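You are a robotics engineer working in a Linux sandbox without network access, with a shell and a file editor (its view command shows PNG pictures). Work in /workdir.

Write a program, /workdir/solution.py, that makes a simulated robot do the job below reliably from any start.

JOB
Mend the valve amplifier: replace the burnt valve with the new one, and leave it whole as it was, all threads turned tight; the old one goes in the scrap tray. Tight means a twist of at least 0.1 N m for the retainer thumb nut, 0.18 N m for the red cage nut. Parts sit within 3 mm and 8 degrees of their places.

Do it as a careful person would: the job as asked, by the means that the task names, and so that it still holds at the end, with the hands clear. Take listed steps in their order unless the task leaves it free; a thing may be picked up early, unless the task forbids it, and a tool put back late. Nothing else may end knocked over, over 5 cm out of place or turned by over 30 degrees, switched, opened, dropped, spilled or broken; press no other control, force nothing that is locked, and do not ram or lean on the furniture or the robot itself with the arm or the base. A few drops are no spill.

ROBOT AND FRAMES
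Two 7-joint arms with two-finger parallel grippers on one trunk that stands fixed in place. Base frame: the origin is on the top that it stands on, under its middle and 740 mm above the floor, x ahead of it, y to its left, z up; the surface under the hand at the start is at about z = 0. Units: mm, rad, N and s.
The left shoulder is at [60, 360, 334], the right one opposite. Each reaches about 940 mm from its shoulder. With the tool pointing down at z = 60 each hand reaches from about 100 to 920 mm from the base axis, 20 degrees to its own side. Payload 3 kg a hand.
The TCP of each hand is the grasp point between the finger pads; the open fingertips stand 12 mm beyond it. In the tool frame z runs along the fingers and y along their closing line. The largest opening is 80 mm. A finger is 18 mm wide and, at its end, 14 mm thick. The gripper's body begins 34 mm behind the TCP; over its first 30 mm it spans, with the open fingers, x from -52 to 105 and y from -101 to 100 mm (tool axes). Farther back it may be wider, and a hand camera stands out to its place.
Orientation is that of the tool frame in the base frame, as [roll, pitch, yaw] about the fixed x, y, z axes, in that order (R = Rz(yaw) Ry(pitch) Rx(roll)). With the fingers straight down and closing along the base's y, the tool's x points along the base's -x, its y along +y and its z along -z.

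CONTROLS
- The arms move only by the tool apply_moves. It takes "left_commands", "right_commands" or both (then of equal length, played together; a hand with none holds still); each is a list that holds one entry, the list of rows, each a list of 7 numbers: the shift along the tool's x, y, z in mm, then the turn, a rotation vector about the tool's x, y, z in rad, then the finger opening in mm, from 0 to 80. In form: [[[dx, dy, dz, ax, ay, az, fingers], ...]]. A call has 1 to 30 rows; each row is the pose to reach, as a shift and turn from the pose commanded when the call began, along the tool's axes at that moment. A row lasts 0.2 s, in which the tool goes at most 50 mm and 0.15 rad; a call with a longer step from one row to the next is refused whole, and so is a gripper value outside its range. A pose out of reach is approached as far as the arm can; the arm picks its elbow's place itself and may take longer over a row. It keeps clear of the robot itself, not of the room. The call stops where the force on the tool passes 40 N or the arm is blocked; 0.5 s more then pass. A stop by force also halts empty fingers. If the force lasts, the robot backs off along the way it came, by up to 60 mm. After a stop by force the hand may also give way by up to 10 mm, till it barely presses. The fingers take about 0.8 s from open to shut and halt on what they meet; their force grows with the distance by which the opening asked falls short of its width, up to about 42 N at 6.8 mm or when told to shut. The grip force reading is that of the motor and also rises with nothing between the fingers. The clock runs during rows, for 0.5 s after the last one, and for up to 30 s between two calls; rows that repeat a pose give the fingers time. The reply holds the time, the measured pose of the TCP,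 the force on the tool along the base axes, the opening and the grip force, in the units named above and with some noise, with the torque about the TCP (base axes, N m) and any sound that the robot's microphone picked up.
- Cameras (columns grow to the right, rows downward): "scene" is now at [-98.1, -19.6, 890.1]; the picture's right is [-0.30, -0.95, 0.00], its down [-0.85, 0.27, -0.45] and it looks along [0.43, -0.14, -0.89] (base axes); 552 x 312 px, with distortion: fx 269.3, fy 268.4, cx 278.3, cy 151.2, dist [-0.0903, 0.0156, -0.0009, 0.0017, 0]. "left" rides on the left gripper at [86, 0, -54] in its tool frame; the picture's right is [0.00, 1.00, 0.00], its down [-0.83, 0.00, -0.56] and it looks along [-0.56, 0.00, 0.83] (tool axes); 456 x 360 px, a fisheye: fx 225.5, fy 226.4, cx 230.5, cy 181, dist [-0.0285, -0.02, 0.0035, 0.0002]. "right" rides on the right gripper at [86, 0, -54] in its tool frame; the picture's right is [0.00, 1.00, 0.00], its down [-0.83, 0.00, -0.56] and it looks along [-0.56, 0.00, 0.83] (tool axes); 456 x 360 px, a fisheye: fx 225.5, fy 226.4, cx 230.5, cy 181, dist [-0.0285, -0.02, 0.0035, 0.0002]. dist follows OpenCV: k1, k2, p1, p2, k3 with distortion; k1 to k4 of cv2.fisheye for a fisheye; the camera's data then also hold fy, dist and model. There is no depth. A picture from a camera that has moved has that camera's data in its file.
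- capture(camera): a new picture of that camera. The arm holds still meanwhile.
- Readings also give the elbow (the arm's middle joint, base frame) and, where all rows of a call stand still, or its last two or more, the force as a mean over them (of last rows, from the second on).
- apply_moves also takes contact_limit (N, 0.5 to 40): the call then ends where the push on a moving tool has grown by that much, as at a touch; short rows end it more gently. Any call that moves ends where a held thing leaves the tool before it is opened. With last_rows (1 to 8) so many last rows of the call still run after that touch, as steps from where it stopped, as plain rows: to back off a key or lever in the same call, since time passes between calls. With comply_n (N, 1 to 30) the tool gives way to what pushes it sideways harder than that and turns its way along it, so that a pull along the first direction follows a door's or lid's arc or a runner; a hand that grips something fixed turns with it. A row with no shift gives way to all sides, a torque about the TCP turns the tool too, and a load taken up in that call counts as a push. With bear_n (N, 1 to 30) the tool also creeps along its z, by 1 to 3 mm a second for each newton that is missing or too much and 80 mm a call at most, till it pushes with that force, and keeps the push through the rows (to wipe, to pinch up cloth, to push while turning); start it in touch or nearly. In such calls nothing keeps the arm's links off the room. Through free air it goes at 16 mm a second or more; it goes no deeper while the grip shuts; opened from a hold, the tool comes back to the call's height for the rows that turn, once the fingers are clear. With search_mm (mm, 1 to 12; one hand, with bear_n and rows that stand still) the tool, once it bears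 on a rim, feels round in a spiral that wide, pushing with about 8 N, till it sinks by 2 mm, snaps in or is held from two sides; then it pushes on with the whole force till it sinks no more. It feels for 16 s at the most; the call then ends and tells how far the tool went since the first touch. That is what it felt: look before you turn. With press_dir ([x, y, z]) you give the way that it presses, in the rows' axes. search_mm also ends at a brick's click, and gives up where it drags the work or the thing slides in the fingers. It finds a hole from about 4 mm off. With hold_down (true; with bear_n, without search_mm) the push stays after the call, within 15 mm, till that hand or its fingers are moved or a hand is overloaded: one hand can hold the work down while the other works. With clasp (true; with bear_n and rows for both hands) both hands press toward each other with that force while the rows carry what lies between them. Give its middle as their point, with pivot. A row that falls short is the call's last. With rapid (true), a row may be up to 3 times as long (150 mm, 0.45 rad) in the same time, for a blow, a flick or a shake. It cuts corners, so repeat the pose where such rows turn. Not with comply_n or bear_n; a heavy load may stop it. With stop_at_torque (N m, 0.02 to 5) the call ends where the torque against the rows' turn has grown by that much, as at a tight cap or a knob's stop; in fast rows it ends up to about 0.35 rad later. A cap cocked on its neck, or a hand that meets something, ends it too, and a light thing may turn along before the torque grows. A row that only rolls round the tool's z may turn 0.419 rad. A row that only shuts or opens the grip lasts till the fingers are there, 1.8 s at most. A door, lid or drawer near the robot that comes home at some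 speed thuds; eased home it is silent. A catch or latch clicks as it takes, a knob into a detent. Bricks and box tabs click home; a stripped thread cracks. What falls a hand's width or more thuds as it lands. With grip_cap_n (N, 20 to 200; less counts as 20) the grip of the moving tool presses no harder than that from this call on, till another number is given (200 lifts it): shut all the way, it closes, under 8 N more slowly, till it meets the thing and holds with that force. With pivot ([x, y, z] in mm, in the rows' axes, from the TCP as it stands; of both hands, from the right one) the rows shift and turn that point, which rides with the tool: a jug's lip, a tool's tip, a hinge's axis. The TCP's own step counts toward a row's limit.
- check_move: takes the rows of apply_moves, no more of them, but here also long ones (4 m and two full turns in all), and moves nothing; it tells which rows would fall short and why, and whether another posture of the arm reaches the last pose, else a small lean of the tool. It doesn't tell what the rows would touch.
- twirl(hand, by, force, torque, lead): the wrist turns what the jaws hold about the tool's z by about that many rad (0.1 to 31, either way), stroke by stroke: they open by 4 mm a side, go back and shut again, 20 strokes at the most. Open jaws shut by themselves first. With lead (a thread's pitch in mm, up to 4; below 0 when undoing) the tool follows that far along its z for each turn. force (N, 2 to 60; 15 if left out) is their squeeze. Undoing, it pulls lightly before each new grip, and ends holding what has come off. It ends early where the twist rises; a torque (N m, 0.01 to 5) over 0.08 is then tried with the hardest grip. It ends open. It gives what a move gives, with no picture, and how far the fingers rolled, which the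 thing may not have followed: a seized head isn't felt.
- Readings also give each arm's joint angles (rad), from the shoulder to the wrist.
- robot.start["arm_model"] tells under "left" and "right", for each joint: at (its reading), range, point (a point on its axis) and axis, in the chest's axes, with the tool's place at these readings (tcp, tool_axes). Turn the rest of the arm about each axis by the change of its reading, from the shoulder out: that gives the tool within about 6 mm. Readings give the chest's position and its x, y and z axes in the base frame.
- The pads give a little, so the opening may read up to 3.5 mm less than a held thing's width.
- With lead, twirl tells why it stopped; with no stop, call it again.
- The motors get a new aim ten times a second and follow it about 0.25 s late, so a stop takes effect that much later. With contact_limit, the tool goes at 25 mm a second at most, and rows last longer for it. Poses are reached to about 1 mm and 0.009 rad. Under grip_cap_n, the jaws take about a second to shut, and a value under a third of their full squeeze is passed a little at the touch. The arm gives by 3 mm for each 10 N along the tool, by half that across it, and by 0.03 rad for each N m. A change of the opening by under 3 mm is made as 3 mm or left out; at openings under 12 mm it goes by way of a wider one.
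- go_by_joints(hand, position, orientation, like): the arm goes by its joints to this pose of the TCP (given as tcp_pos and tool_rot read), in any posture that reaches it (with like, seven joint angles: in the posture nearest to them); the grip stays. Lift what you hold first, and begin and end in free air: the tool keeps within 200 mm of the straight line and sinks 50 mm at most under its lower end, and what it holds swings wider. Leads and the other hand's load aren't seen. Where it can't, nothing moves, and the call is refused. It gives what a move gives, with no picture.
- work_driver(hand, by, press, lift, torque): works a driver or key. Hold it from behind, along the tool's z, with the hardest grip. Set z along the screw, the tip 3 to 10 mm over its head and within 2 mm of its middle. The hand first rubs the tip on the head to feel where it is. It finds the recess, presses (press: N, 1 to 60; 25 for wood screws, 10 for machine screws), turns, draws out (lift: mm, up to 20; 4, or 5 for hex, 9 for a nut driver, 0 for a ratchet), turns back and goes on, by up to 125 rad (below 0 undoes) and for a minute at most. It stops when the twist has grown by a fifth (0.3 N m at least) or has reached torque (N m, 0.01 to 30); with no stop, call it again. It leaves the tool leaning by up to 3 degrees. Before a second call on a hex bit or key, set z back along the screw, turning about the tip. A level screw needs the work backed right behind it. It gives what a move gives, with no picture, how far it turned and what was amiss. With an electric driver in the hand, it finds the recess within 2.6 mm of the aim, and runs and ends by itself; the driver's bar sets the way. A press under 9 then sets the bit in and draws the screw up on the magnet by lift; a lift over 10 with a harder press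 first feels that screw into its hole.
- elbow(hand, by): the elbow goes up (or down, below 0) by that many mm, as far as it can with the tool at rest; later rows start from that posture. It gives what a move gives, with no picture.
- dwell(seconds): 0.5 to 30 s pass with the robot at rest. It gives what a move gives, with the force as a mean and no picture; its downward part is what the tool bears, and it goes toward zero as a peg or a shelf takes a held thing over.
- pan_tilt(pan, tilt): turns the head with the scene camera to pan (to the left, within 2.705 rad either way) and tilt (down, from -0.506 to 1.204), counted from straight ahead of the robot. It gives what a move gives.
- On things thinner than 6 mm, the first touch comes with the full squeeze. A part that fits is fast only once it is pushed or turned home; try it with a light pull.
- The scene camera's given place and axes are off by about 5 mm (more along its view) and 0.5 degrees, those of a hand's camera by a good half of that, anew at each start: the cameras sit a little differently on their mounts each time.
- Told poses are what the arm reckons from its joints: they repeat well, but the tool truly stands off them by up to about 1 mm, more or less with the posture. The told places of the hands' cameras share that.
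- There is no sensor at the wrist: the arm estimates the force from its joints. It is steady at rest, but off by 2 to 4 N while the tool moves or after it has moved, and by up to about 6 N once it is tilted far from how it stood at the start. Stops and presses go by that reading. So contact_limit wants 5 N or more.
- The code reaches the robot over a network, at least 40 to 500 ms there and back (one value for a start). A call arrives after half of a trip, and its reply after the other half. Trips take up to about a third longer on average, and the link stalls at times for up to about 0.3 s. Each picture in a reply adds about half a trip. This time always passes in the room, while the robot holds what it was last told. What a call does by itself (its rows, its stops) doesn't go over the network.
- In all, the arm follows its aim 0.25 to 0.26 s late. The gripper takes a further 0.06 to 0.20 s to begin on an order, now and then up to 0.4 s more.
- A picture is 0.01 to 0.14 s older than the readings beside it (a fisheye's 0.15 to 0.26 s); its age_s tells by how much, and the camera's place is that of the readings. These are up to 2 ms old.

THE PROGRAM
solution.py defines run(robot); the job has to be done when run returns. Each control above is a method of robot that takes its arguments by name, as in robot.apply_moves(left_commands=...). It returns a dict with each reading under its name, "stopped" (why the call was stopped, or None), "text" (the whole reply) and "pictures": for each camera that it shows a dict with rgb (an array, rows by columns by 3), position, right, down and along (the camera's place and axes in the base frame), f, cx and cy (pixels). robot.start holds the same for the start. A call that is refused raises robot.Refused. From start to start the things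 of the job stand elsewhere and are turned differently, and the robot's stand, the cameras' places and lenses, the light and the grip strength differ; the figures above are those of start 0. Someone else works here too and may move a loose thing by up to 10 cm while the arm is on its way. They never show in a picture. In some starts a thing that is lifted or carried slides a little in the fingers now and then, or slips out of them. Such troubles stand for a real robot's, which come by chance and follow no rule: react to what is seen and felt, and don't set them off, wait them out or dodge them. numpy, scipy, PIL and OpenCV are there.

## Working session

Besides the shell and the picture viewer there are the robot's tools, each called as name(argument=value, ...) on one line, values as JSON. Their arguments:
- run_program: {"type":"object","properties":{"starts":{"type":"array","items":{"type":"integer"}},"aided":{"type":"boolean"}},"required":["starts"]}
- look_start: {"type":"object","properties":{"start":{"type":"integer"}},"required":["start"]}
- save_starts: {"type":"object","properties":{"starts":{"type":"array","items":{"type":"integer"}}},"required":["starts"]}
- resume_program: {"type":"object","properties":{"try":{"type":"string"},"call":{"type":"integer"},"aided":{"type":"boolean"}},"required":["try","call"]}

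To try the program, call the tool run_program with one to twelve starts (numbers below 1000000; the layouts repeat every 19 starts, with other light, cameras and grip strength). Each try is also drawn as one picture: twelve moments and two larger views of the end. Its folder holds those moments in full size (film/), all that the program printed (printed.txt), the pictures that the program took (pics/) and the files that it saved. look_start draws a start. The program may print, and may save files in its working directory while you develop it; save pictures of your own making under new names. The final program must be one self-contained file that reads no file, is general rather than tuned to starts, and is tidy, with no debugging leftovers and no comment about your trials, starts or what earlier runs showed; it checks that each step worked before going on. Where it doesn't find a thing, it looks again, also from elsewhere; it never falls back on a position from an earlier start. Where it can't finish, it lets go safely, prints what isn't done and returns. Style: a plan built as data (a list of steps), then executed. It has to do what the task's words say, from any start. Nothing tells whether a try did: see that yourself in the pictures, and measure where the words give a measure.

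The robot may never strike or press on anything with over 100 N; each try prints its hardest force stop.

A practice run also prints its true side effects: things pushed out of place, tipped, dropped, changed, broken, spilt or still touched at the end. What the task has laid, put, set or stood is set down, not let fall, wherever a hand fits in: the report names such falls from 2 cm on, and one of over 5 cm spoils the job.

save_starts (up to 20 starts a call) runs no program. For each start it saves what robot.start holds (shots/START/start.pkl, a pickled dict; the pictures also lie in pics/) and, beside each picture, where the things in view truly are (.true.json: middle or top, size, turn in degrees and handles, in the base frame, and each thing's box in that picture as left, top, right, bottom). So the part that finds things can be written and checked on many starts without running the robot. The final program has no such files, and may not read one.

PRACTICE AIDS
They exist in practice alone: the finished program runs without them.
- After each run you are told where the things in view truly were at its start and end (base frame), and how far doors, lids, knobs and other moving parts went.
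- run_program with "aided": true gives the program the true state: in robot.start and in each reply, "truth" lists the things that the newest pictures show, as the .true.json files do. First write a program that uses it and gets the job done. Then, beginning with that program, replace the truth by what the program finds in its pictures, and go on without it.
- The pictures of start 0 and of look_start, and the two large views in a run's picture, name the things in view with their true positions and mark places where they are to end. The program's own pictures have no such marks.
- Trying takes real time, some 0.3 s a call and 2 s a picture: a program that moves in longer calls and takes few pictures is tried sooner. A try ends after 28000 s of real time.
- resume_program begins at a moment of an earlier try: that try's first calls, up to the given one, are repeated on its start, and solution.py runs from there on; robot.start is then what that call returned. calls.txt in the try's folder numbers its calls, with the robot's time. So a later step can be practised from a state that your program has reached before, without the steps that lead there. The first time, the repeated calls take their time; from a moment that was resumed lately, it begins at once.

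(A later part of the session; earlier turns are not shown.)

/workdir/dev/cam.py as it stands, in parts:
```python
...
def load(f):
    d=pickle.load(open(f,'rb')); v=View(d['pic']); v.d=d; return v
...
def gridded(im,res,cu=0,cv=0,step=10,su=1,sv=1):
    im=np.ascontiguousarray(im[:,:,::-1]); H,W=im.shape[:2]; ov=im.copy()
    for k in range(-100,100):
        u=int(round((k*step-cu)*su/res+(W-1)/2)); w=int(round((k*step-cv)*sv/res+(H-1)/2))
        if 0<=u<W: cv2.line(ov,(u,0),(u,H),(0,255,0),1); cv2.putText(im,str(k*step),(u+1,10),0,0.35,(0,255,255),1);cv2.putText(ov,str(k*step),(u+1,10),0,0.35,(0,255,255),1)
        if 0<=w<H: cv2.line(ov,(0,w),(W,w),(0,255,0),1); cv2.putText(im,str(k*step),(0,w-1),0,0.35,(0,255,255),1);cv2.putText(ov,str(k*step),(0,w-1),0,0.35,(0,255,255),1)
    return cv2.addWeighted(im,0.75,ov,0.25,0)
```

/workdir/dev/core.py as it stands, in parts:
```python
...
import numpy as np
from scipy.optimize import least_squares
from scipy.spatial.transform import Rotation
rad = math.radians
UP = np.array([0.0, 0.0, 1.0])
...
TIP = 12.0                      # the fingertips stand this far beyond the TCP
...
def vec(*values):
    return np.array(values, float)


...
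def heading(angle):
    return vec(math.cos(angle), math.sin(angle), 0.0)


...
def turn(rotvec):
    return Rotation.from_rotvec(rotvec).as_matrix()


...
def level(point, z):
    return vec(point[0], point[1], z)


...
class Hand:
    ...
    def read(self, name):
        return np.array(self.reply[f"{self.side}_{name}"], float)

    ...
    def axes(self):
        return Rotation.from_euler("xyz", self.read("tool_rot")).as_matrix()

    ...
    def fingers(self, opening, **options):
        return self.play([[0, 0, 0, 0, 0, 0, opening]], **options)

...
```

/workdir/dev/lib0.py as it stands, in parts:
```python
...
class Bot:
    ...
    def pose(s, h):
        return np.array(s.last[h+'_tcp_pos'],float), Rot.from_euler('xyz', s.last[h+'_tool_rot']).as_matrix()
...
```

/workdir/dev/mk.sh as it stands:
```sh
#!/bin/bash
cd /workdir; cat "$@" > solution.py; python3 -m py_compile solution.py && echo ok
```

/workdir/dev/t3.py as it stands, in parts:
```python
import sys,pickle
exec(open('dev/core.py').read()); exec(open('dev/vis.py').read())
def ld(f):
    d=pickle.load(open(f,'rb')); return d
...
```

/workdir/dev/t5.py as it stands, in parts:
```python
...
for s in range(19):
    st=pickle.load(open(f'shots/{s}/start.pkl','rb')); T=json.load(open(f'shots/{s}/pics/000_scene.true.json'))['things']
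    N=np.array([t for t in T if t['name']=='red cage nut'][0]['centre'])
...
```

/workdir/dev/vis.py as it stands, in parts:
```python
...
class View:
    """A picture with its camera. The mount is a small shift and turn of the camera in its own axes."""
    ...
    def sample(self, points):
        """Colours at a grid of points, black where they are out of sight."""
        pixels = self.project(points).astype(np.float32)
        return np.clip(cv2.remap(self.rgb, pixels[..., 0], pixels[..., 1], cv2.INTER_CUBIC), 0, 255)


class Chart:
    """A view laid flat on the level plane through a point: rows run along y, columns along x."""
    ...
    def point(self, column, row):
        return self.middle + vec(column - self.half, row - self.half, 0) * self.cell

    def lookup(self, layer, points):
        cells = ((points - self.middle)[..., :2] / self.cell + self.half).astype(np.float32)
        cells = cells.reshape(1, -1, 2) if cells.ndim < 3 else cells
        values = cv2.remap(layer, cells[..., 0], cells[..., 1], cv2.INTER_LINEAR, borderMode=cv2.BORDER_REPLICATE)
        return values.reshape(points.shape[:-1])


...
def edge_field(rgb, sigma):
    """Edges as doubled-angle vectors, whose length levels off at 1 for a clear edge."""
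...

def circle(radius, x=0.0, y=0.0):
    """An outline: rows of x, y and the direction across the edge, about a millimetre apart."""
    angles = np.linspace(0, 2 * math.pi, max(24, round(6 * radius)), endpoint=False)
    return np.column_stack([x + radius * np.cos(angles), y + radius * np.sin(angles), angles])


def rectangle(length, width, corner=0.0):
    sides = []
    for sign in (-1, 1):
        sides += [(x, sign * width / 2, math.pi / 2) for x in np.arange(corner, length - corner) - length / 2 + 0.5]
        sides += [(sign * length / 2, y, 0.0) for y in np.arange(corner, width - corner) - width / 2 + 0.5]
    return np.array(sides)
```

View /workdir/dev/m1.png

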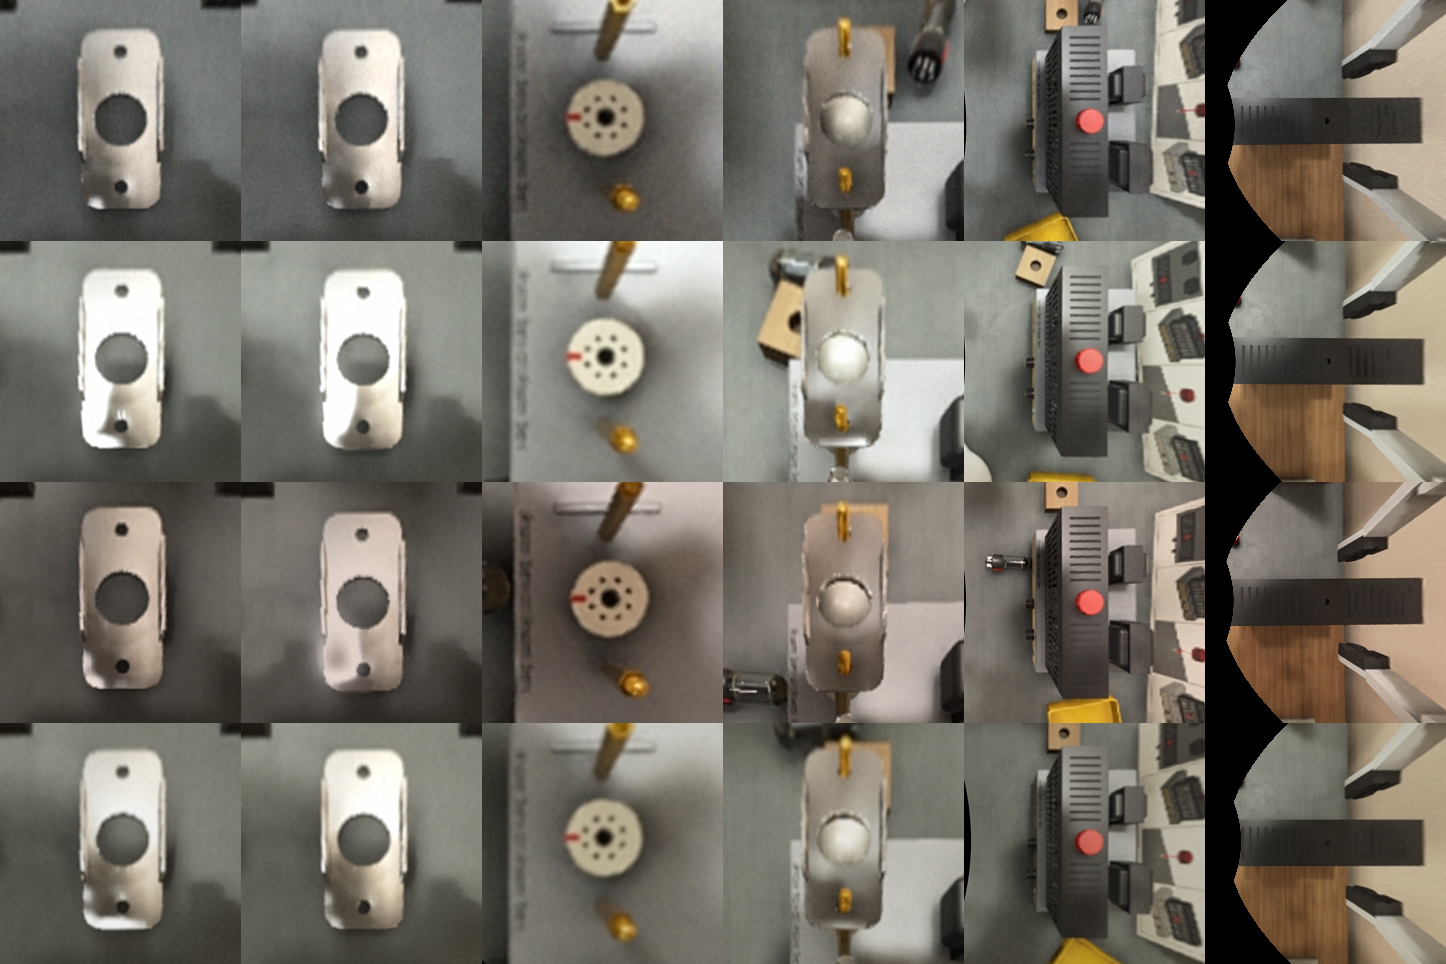

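```bash
cd /workdir; python3 - <<'E'
s=open('dev/core.py').read()
s=s.replace("from scipy.optimize import least_squares","from scipy.optimize import least_squares, minimize")
open('dev/core.py','w').write(s)
s=open('dev/vis.py').read()
s+='''

def placed(outline, x, y, yaw):
    """The outline's points in the plane and the doubled-angle vectors of its edges."""
    points = np.column_stack([outline[:, :2], np.zeros(len(outline))]) @ turn(UP * yaw).T + vec(x, y, 0)
    across = 2 * (outline[:, 2] + yaw)
    return points, np.column_stack([np.cos(across), np.sin(across)])


def match_outline(view, outline, around, reach, yaws, cell):
    """The place and yaw at which a level outline lies best on the picture's edges, and how well (to 1)."""
    size = np.linalg.norm(outline[:, :2], axis=1).max()
    chart = Chart(view, around, reach + size + 4 * cell, cell)
    field = edge_field(chart.rgb, 1.5)
    half = math.ceil(size / cell) + 1
    best = (-1.0, None)
    for yaw in yaws:
        points, edges = placed(outline, 0, 0, yaw)
        columns, rows = (np.round(points[:, :2] / cell).astype(int) + half).T
        stamp = np.zeros((2 * half + 1, 2 * half + 1, 2), np.float32)
        np.add.at(stamp, (rows, columns), edges / len(edges))
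        _, score, _, (column, row) = cv2.minMaxLoc(cv2.matchTemplate(field, stamp, cv2.TM_CCORR))
        if score > best[0]:
            best = score, vec(*chart.point(column + half, row + half)[:2], yaw * size)
    layers = cv2.split(field)

    def misfit(pose):
        points, edges = placed(outline, pose[0], pose[1], pose[2] / size)
        return -np.mean(sum(chart.lookup(layer, points) * edge for layer, edge in zip(layers, edges.T)))

    fit = minimize(misfit, best[1], method="Nelder-Mead",
                   options={"initial_simplex": best[1] + cell * np.eye(4, 3), "xatol": 0.03})
    return level(fit.x, around[2]), fit.x[2] / size, -fit.fun


def blobs(chart, mask):
    """The points of each connected patch of a mask, the largest first."""
    count, labels = cv2.connectedComponents(mask.astype(np.uint8))
    sizes = np.bincount(labels.ravel())
    return [chart.points[labels == label] for label in sorted(range(1, count), key=lambda n: -sizes[n])[:12]]


def fit_disc(view, guess, radius, colour):
    """The middle of a round top, from its far rim, where its colour gives way to the background."""
    middle, radii = np.array(guess, float), np.linspace(radius - 3.5, radius + 3.5, 36)
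    for _ in range(3):
        away = middle - view.eye
        angles = math.atan2(away[1], away[0]) + np.linspace(-1.6, 1.6, 48)
        spokes = np.column_stack([np.cos(angles), np.sin(angles), 0 * angles])
        tint = view.sample(middle + spokes[:, None] * radii[None, :, None]) @ colour
        inside, outside = tint[:, :6].mean(1, keepdims=True), tint[:, -6:].mean(1, keepdims=True)
        share = np.clip((tint - outside) / np.maximum(inside - outside, 5), 0, 1).mean(1)
        rim = (middle + spokes * (radii[0] + 7 * share)[:, None])[:, :2]
        fit = least_squares(lambda xy: np.linalg.norm(rim - xy, axis=1) - radius, middle[:2],
                            loss="cauchy", f_scale=0.25)
        middle = level(fit.x, middle[2])
    sound = (np.abs(fit.fun) < 0.7) & (inside - outside > 12).ravel()
    return middle, sound.mean()
'''
open('dev/vis.py','w').write(s)
E
cat > dev/t7.py <<'E'
exec(open('dev/t3.py').read().split("if __name__")[0])
import time
M=pickle.load(open('dev/mounts011.pkl','rb'))
RET=np.vstack([rectangle(36,82,8),circle(11.6),circle(3,0,31),circle(3,0,-31)])
CAGE=rectangle(54,224)
for s in range(6):
    out=[]
    for n,nm,z,o,reach,cell in (('ret_look','valve retainer',2,RET,60,1.0),('ret_look','valve retainer',2,RET,8,.4),('ret_done','valve retainer',136,RET,8,.4),('nutB_look','valve retainer',2,RET,100,1.0),('s0','valve cage',161,CAGE,10,1.0),('cal1','valve cage',161,CAGE,10,1.0),('cage_look','valve cage',109,CAGE,10,1.0)):
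        d=ld(f'runs/011_start{s}/{n}.pkl'); v=View(d['pic'],M[s])
        t=[t for t in d['truth'] if nm in t['name']]
        c=level(t[0]['centre'],z) if t and n!='nutB_look' else level(d['last']['left_tcp_pos'],z)
        t0=time.time(); p,y,sc=match_outline(v,o,c,reach,np.radians(np.arange(-90,90,4)),cell)
        out.append('%4.1f %4.1f %5.1f %.2f'%(*(p-c)[:2],math.degrees(y),sc))
    print(s,' | '.join(out),'%.2fs'%(time.time()-t0))
E
python3 dev/t7.py
```

```text
0 -0.7 -0.3   0.5 0.70 | -1.1 -0.5  -0.6 0.60 |  0.7 -1.2  -0.3 0.40 | -50.2 -93.3 -13.4 0.38 |  0.5  1.8  -0.3 0.62 |  0.6  1.9  -0.4 0.58 |  3.0  0.5 -90.3 0.71 0.22s
1  0.5 -1.1   0.8 0.76 |  1.5 -1.3   0.7 0.63 |  0.6 -2.3   1.4 0.40 | -46.4 -96.3  -8.0 0.35 |  0.4 -0.3   0.4 0.56 |  0.5  3.1   0.3 0.55 |  4.9 -0.3 -89.7 0.74 0.22s
2  1.2 -0.8  -0.0 0.67 |  1.6 -0.7   0.9 0.60 |  0.3  1.3   1.1 0.44 | -44.8 -85.9  -8.5 0.32 |  1.2  1.0   0.2 0.59 |  1.0  2.0   0.0 0.55 |  1.0  1.0 -90.0 0.72 0.22s
3 -0.8 -1.9   0.5 0.74 | -0.7 -1.9  -0.4 0.65 |  0.0 -1.0   0.2 0.41 | -45.9 -94.0  -7.6 0.32 |  1.0 11.0   0.0 0.60 | -0.0  2.7  -0.0 0.57 |  9.0 -1.0 -90.0 0.67 0.23s
4 -0.0 -2.0   0.0 0.72 |  0.8 -1.9  -0.0 0.68 |  1.2 -0.6   1.5 0.38 | -43.0 -91.1  -7.6 0.33 |  1.0 -0.0  -0.0 0.62 |  0.7  4.1  -0.4 0.58 |  2.8 -0.8 -90.5 0.77 0.20s
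5  0.4 -1.8   0.8 0.73 |  0.3 -1.7  -0.7 0.61 |  0.0 -2.5  -0.1 0.45 | -46.8 -95.4  -9.1 0.31 |  0.3 -1.1   0.2 0.58 |  1.0  1.4  -0.0 0.53 | 12.0 -1.0 -90.0 0.67 0.20s
```

```bash
cd /workdir; cat > dev/room.py <<'E'


# ---------------------------------------------------------------- room for the hand

def solid(x_range, y_range, top):
    """Points on the sides and the top of a block that stands on the table."""
    xs, ys = (np.linspace(*span, 2 + int((span[1] - span[0]) / 7)) for span in (x_range, y_range))
    points = np.stack(np.meshgrid(xs, ys, np.linspace(4, top, 2 + int(top / 10))), -1).reshape(-1, 3)
    return points[np.isin(points[:, 0], x_range) | np.isin(points[:, 1], y_range) | (points[:, 2] == top)]


def hand_blocks(opening):
    """The hand in its own axes: x from, x to, |y| from, |y| to, and how far along z each part reaches."""
    half = opening / 2
    return np.array([(-10.5, 10.5, half, half + 14, TIP), (-10.5, 10.5, half, half + 20, -8),
                     (-12, 12, half, half + 26, -15), (-21, 21, 0, 102, -34), (-52, 0, 0, 22, -38),
                     (72, 115, 0, 16, -45), (0, 72, 0, 16, -58), (-50, 50, 0, 50, -105), (-30, 30, 0, 92, -108)])


def clearance(position, axes, opening, obstacles):
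    """The least gap between the obstacles' points and the hand on its way in along the fingers."""
    x, y, z = ((obstacles - position) @ axes).T
    y, blocks = np.abs(y), hand_blocks(opening)[:, :, None]
    gaps = np.stack([np.maximum(blocks[:, 0] - x, x - blocks[:, 1]),
                     np.maximum(blocks[:, 2] - y, y - blocks[:, 3]), z - blocks[:, 4]])
    return np.linalg.norm(np.maximum(gaps, 0), axis=0).min(initial=50.0)


def lowest_point(position, axes, opening):
    corners = [(x, y, z) for *xs, _, reach, z in hand_blocks(opening) for x in xs for y in (-reach, reach)]
    return (position + np.array(corners) @ axes.T)[:, 2].min()
E
cat > dev/t8.py <<'E'
for f in ('core','vis','room'): exec(open(f'dev/{f}.py').read())
import json,itertools,time
AMP=[((-43,133),(-127,123),52),((-61,-43),(-9,15),44),((-61,-43),(48,72),44),((-4,4),(-4,4),175),((-4,4),(-38,-30),153),((-4,4),(-100,-92),153),((-15,15),(30,95),112),((42,130),(-110,115),132)]
def things(s):
    T={}
    for c in ('scene','left','right'):
        for t in json.load(open(f'shots/{s}/pics/000_{c}.true.json'))['things']: T.setdefault(t['name'],t)
    return T
OFF={0:(79,-232,-68),1:(-28,-229,200),2:(41,-263,7),3:(-99,-54,-39),4:(-92,-75,10),5:(-24,-261,180),6:(10,-176,260),7:(160,-196,97),8:(-91,-180,192),9:(70,-196,258),10:(25,-179,3),11:(85,-238,102),12:(-78,-26,82),13:(-111,-54,6),14:(-102,-20,-68),15:(41,-266,13),16:(-83,-173,-72),17:(-101,-169,249),18:(-67,-210,79)}
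BL={1:(214,-70,-68),5:(266,-195,-90),8:(197,-70,-93),4:(316,-245,-90)}
if __name__=='__main__':
  for s in range(19):
    T=things(s); N=level(T['red cage nut']['centre'],0)
    ob=[solid(*b)+N for b in AMP]+[solid((-93,147),(-492,-302),16)+N]
    b=T.get('valve holding block'); b=(*b['centre'][:2],b['yaw']) if b else BL.get(s)
    if b: ob.append(solid((-30,30),(-30,30),21)@turn(UP*rad(b[2])).T+level(b,0))
    ob=np.vstack(ob); dx,dy,az=OFF[s]; C=N+[dx,dy,15]; u=heading(rad(az)); ob=ob[np.linalg.norm(ob[:,:2]-C[:2],axis=1)<190]
    res=[]; t0=time.time()
    for a,side,beta,lam in itertools.product((50,57,64),(1,-1),(0,15,-15,30,-30),(0,8,-8,15,-15,21,-21)):
        ax=turn(u*rad(lam))@np.column_stack([side*u,np.cross(-UP,side*u),-UP])@turn(vec(0,rad(beta),0))
        P=C+u*(a-42.5); back=-turn(u*rad(lam))@(-UP)
        d=max(0,(1.5-lowest_point(P,ax,38))/back[2])
        if d>9: continue
        cl=clearance(P+d*back,ax,38,ob); res.append((min(cl,8)-abs(lam)*0.1-abs(beta)*0.04-abs(a-55)*.02,cl,a,side,beta,lam,d))
    res.sort(reverse=True); print(s,'block',b and np.round(np.array(b[:2])-N[:2]),[np.round(r[1:],1).tolist() for r in res[:2]],'%.1fs'%(time.time()-t0))
E
python3 dev/t8.py
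```

```text
0 block [  12. -207.] [[13.4, 57.0, 1.0, 0.0, 0.0, 0.0], [10.2, 57.0, -1.0, 0.0, 0.0, 0.0]] 0.1s
1 block [ -40. -182.] [[0.0, 57.0, 1.0, 0.0, 0.0, 0.0], [0.0, 57.0, -1.0, 0.0, 0.0, 0.0]] 0.1s
2 block [  12. -207.] [[5.6, 64.0, 1.0, 0.0, 0.0, 0.0], [5.6, 64.0, -1.0, 0.0, 0.0, 0.0]] 0.1s
3 block [  12. -207.] [[7.9, 50.0, 1.0, 0.0, 8.0, 3.0], [11.3, 57.0, 1.0, 15.0, 8.0, 5.3]] 0.1s
4 block [  12. -207.] [[11.3, 57.0, -1.0, -15.0, 0.0, 0.8], [13.1, 50.0, -1.0, -15.0, 0.0, 0.8]] 0.1s
5 block [  12. -207.] [[7.3, 57.0, 1.0, 0.0, 0.0, 0.0], [7.3, 57.0, -1.0, 0.0, 0.0, 0.0]] 0.1s
6 block None [[8.7, 57.0, 1.0, 0.0, 0.0, 0.0], [15.4, 64.0, 1.0, 0.0, 0.0, 0.0]] 0.1s
7 block [  99. -207.] [[0.0, 57.0, 1.0, 0.0, 0.0, 0.0], [0.0, 57.0, -1.0, 0.0, 0.0, 0.0]] 0.1s
8 block [-107. -132.] [[0.0, 57.0, 1.0, 0.0, 0.0, 0.0], [0.0, 57.0, -1.0, 0.0, 0.0, 0.0]] 0.0s
9 block [  12. -207.] [[0.0, 57.0, 1.0, 0.0, 0.0, 0.0], [0.0, 57.0, -1.0, 0.0, 0.0, 0.0]] 0.1s
10 block [  81. -233.] [[0.0, 57.0, 1.0, 0.0, 0.0, 0.0], [0.0, 57.0, -1.0, 0.0, 0.0, 0.0]] 0.1s
11 block None [[41.4, 57.0, -1.0, 0.0, 0.0, 0.0], [44.0, 50.0, -1.0, 0.0, 0.0, 0.0]] 0.1s
12 block None [[0.0, 57.0, 1.0, 0.0, 0.0, 0.0], [0.0, 57.0, -1.0, 0.0, 0.0, 0.0]] 0.1s
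13 block None [[17.9, 57.0, -1.0, -15.0, 0.0, 0.8], [22.8, 50.0, -1.0, -15.0, 0.0, 0.8]] 0.1s
14 block None [[5.7, 57.0, 1.0, 0.0, 15.0, 6.9], [5.7, 57.0, -1.0, 0.0, 15.0, 6.9]] 0.1s
15 block [  12. -207.] [[2.5, 64.0, 1.0, 0.0, 0.0, 0.0], [2.5, 64.0, -1.0, 0.0, 0.0, 0.0]] 0.1s
16 block None [[8.3, 57.0, 1.0, 0.0, 0.0, 0.0], [8.3, 57.0, -1.0, 0.0, 0.0, 0.0]] 0.0s
17 block [  12. -207.] [[28.0, 57.0, 1.0, 0.0, 0.0, 0.0], [11.0, 57.0, -1.0, 0.0, 0.0, 0.0]] 0.0s
18 block None [[19.6, 57.0, -1.0, 0.0, 0.0, 0.0], [8.0, 57.0, 1.0, 0.0, 0.0, 0.0]] 0.0s
```

```bash
cd /workdir; cat > dev/t9.py <<'E'
exec(open('dev/t8.py').read().split("if __name__")[0])
import pickle
ims=[]
for s in range(19):
    T=things(s); N=level(T['red cage nut']['centre'],0); dx,dy,az=OFF[s]; C=N+[dx,dy,18]
    st=pickle.load(open(f'shots/{s}/start.pkl','rb'))
    ch=Chart(View(st['pictures']['scene']),C,110,0.8); im=np.clip(ch.rgb*1.25,0,255).astype(np.uint8).transpose(1,0,2)[::-1,::-1].copy()
    cv2.putText(im,str(s),(3,18),0,0.6,(255,255,0),2); ims.append(im)
ims.append(ims[0]*0)
cv2.imwrite('dev/m1.png',np.vstack([np.hstack(ims[i:i+5]) for i in range(0,20,5)])[:,:,::-1])
E
python3 dev/t9.py
```

```text
(no output)
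```

View /workdir/dev/m1.png

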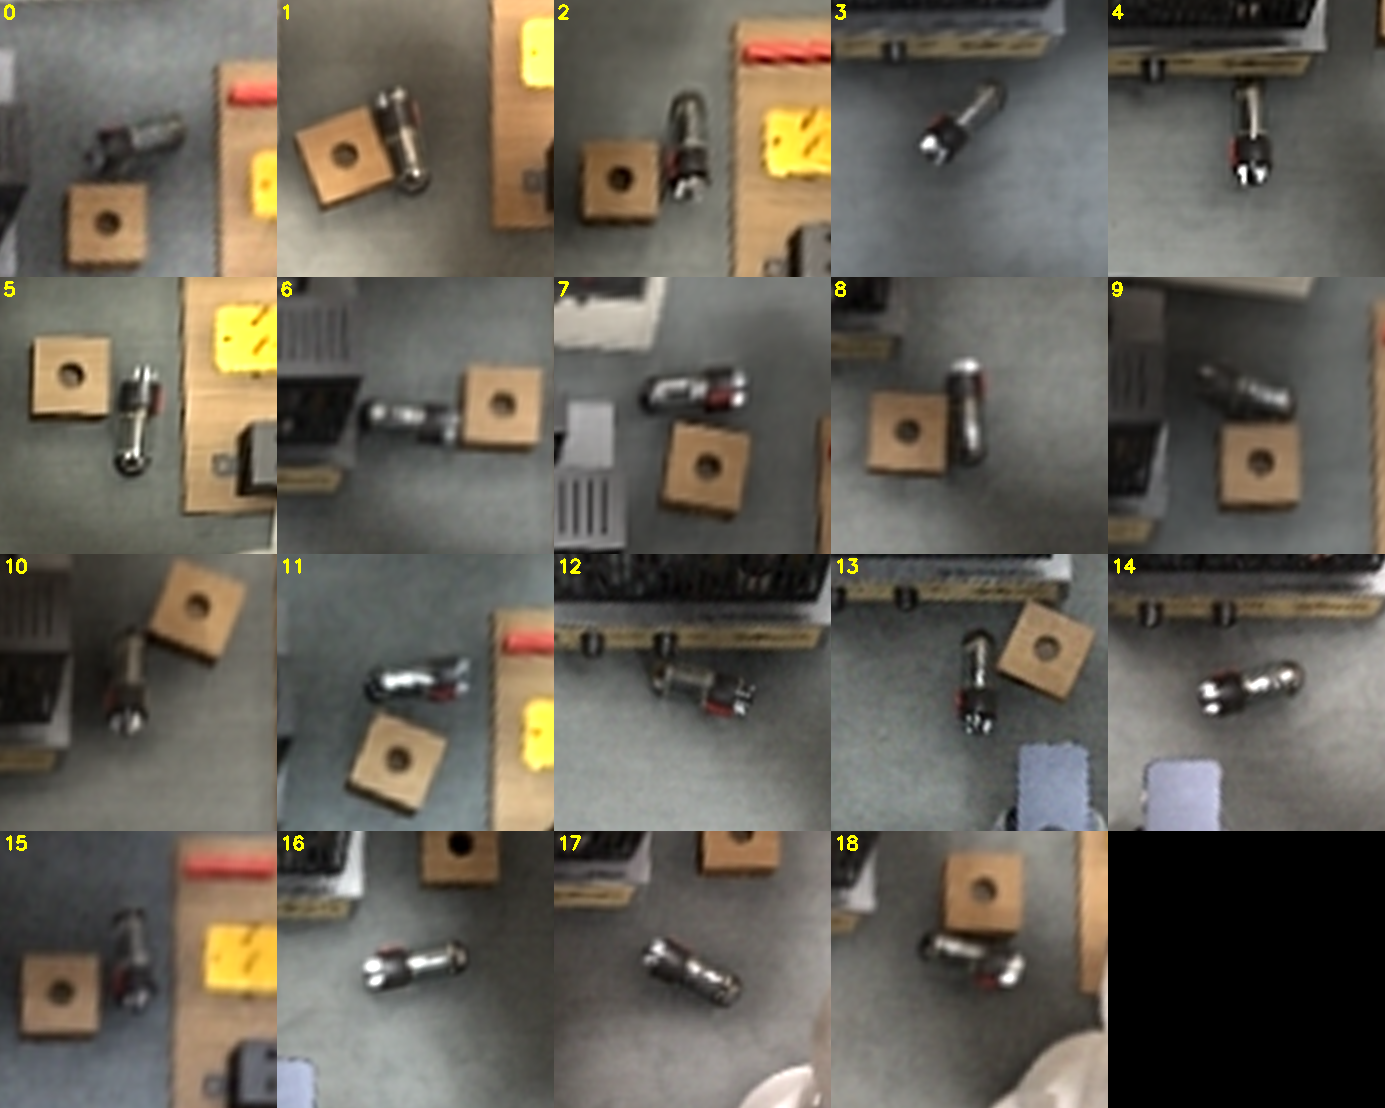

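```bash
cd /workdir; cat > dev/t10.py <<'E'
exec(open('dev/t3.py').read().split("if __name__")[0])
sys.path.insert(0,'dev'); from cam import gridded
M=pickle.load(open('dev/mounts011.pkl','rb')); N=vec(304,-88,0)
ims=[]
for n,z in (('cage_above',52),('cage_above',100),('cage_above',120),('in1',52),('in1',100),('in1',120)):
    v=View(ld(f'runs/011_start3/{n}.pkl')['pic'],M[3]); print(n,v.eye-N)
    ims.append(gridded(Chart(v,N+[40,0,z],145,0.6).rgb.astype(np.uint8),0.6,40,0,20))
cv2.imwrite('dev/m1.png',np.vstack([np.hstack(ims[:3]),np.hstack(ims[3:])]))
E
python3 dev/t10.py
```

```text
cage_above [  1.07302209  83.90084839 338.92273081]
cage_above [  1.07302209  83.90084839 338.92273081]
cage_above [  1.07302209  83.90084839 338.92273081]
in1 [ 84.29851758 -66.26772687 254.02361078]
in1 [ 84.29851758 -66.26772687 254.02361078]
in1 [ 84.29851758 -66.26772687 254.02361078]
```

View /workdir/dev/m1.png

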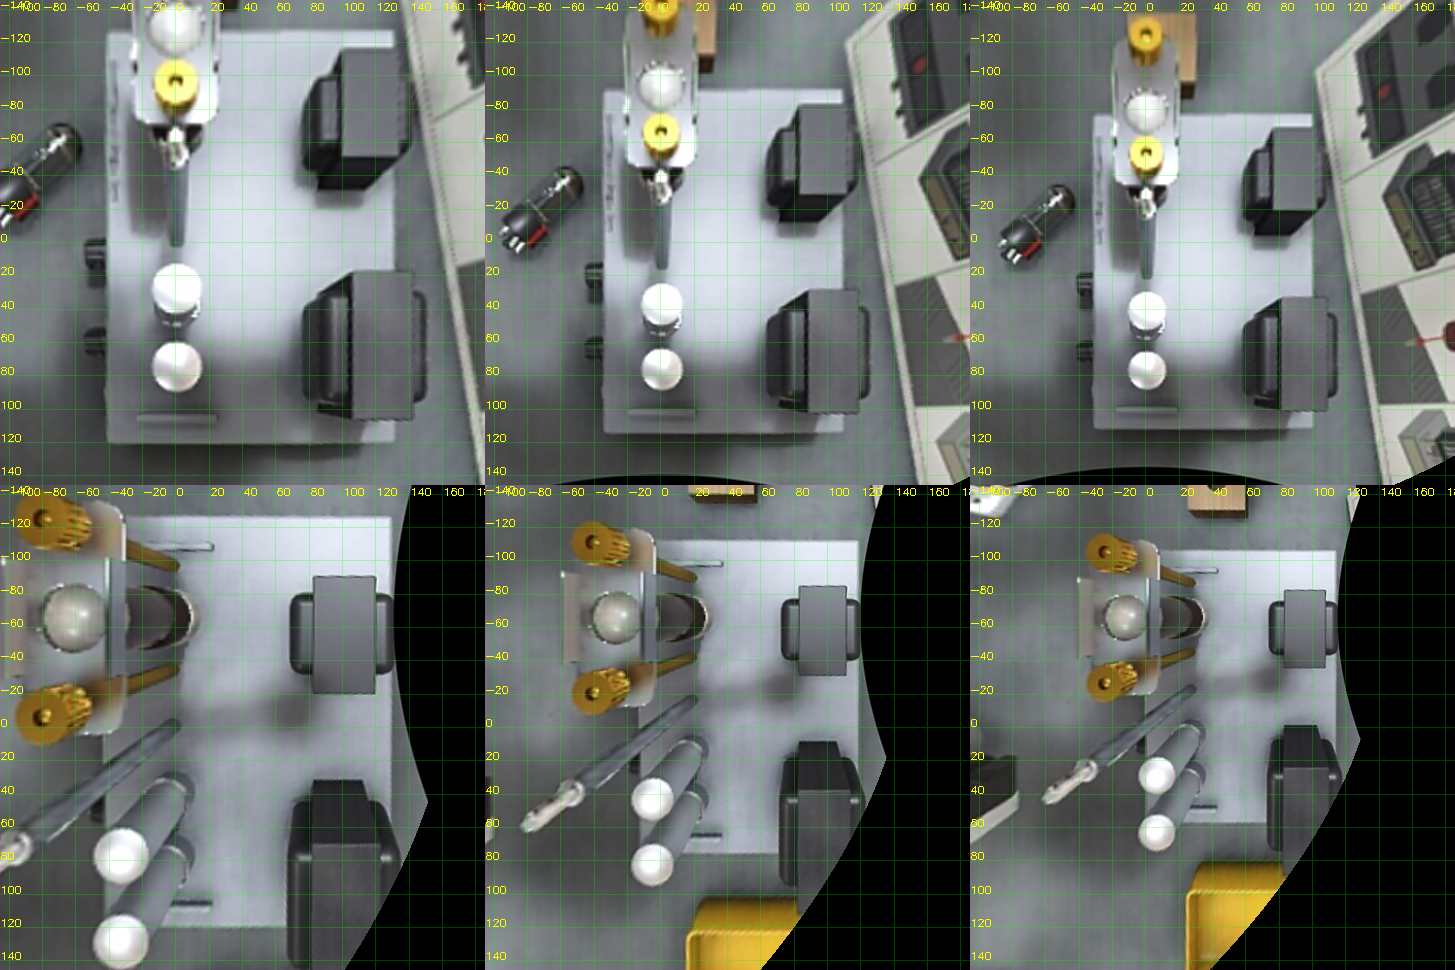

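```bash
cd /workdir; cat > dev/t11.py <<'E'
exec(open('dev/t3.py').read().split("if __name__")[0])
import glob
sys.path.insert(0,'dev'); from cam import gridded
M=pickle.load(open('dev/mounts011.pkl','rb'))
ims=[]
for s in range(6):
    c=[]
    for f in glob.glob(f'runs/011_start{s}/*.pkl'):
        d=ld(f); t=[t for t in d['truth'] if t['name']=='new valve']
        if not t or 'cage' in f: continue
        v=View(d['pic'],M[s]); C=np.array(t[0]['centre']); e=v.eye-C; c.append((np.linalg.norm(e)+1.5*np.linalg.norm(e[:2]),f,v,C,t[0]['yaw'],e))
    c.sort(key=lambda x:x[0]); col=[]
    for _,f,v,C,yaw,e in (c[0],c[2],c[5]):
        u=heading(rad(yaw+90)); w=np.cross(UP,u); a=(np.arange(300)-149.5)*0.4; b=(np.arange(160)-79.5)*0.4
        im=v.sample(C+a[:,None,None]*u+b[None,:,None]*w); im=np.clip(im*1.4,0,255).astype(np.uint8)
        im=gridded(im,0.4,0,0,10); cv2.putText(im,'%d,%d,%d'%(e@u,e@w,e[2]),(20,290),0,0.45,(255,255,255),1); col.append(im)
    ims.append(np.hstack(col))
cv2.imwrite('dev/m1.png',np.vstack([np.hstack(ims[:3]),np.hstack(ims[3:])]))
E
python3 dev/t11.py
```

```text
(no output)
```

View /workdir/dev/m1.png

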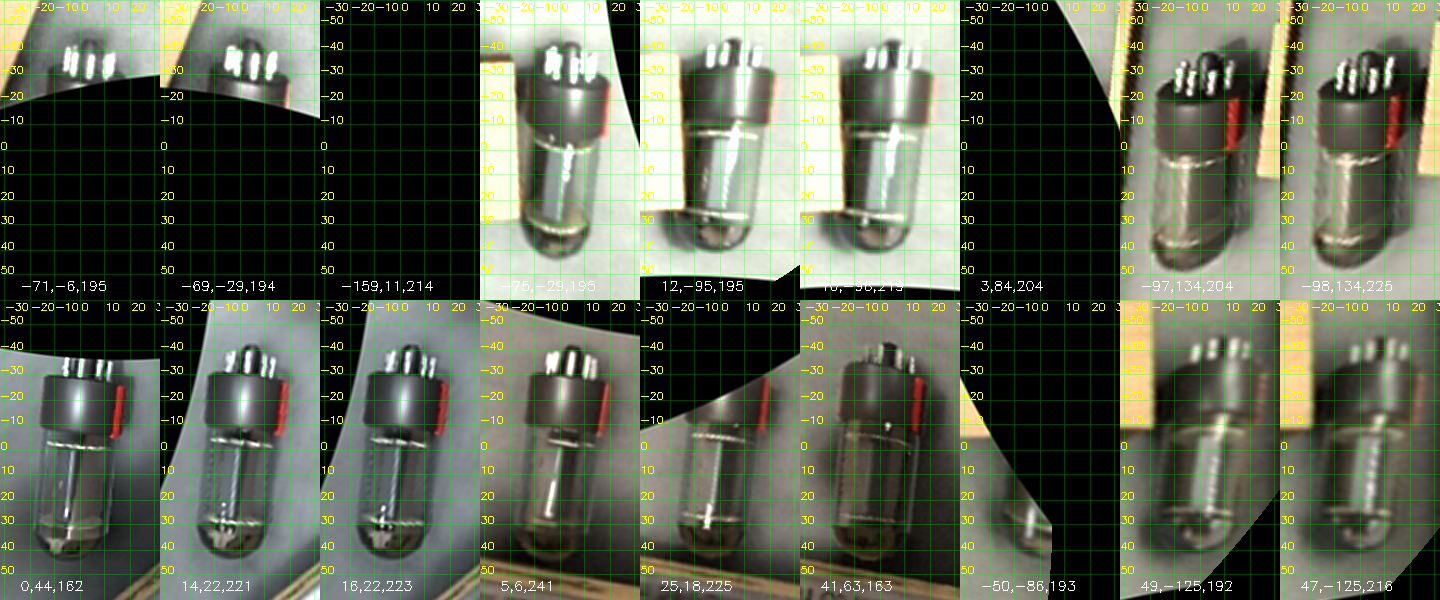

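```bash
cd /workdir; python3 - <<'E'
s=open('dev/vis.py').read()
a=s.index("def circle("); b=s.index("def placed(")
s=s[:a]+'''def circle(radius, x=0.0, y=0.0, span=math.pi):
    """An outline: rows of x, y and the direction across the edge, about a millimetre apart."""
    angles = np.linspace(-span, span, max(24, round(2 * span * radius)), endpoint=False)
    return np.column_stack([x + radius * np.cos(angles), y + radius * np.sin(angles), angles])


def lengthwise(start, end, *offsets):
    return np.array([(x, sign * y, math.pi / 2) for x in np.arange(start, end + 0.1)
                     for y in offsets for sign in (-1, 1)])


def crosswise(reach, *places):
    return np.array([(x, y, 0.0) for x in places for y in np.arange(-reach, reach + 0.1)])


'''+s[b:]
s=s.replace('''def match_outline(view, outline, around, reach, yaws, cell):''','''def match_outline(view, outline, around, reach, yaws, cell, likely=None):''')
s=s.replace('''    best = (-1.0, None)
''','''    bonus = 0.0 if likely is None else likely(chart)[half:-half, half:-half]
    best = (-np.inf, None)
''').replace("cv2.matchTemplate(field, stamp, cv2.TM_CCORR))","cv2.matchTemplate(field, stamp, cv2.TM_CCORR) + bonus)")
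open('dev/vis.py','w').write(s)
E
cat > dev/t12.py <<'E'
exec(open('dev/t3.py').read().split("if __name__")[0])
import glob
M=pickle.load(open('dev/mounts011.pkl','rb'))
# mean look of the valve
acc=[];accl=[]
for s in range(6):
    for f in glob.glob(f'runs/011_start{s}/*.pkl'):
        d=ld(f); t=[t for t in d['truth'] if t['name']=='new valve']
        if not t or 'cage' in f: continue
        v=View(d['pic'],M[s]); C=np.array(t[0]['centre']); e=v.eye-C
        if np.linalg.norm(e[:2])>0.55*e[2]: continue
        u=heading(rad(t[0]['yaw']+93)); w=np.cross(UP,u); a=(np.arange(240)-119.5)*0.5; b=(np.arange(120)-59.5)*0.5
        im=v.sample(C+a[None,:,None]*u+b[:,None,None]*w)
        if (im.sum(-1)==0).mean()>0.02: continue
        acc.append((s,edge_field(im,1.5),im))
out=[]
for s in range(6):
    A=[a for a in acc if a[0]==s]
    if not A: continue
    print(s,len(A)); F=np.mean([a[1] for a in A],0); im=np.mean([a[2] for a in A],0)
    out.append(np.hstack([im[:,:,::-1]*1.3,np.dstack([np.clip(F[...,0],0,1),np.abs(F[...,1]),np.clip(-F[...,0],0,1)])*300]))
im=cv2.resize(np.clip(np.vstack(out),0,255).astype(np.uint8),None,fx=2,fy=2)
for k in range(-5,6):
    cv2.putText(im,str(k*10),(480+240+k*40-5,12),0,0.4,(255,255,255),1); cv2.line(im,(720+k*40,14),(720+k*40,22),(255,255,255))
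cv2.imwrite('dev/m1.png',im)
E
python3 dev/t12.py
```

```text
1 1
3 15
4 22
```

View /workdir/dev/m1.png

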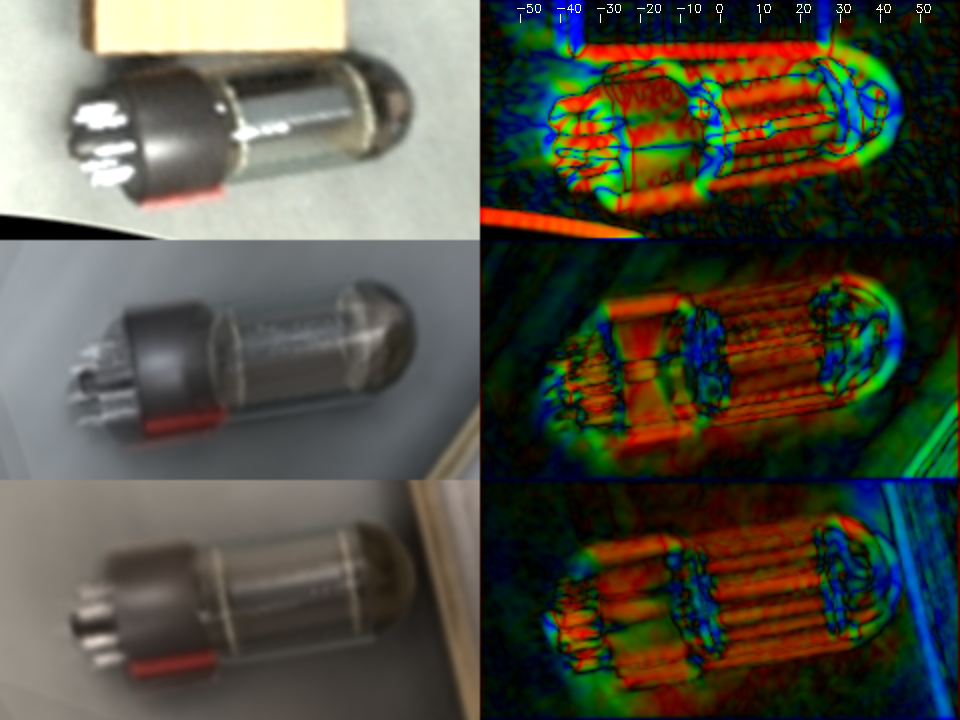

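```bash
cd /workdir; ls; wc -l *.py; cat core.py
```

```text
__pycache__
dev
pics
runs
shots
solution.py
start0
348 solution.pycat: core.py: No such file or directory
```

```bash
cd /workdir; cat vis.py; cat room.py; cat aid.py; cat mk.sh; cat fake.py
```

```text
cat: vis.py: No such file or directory
cat: room.py: No such file or directory
cat: aid.py: No such file or directory
cat: mk.sh: No such file or directory
cat: fake.py: No such file or directory
```

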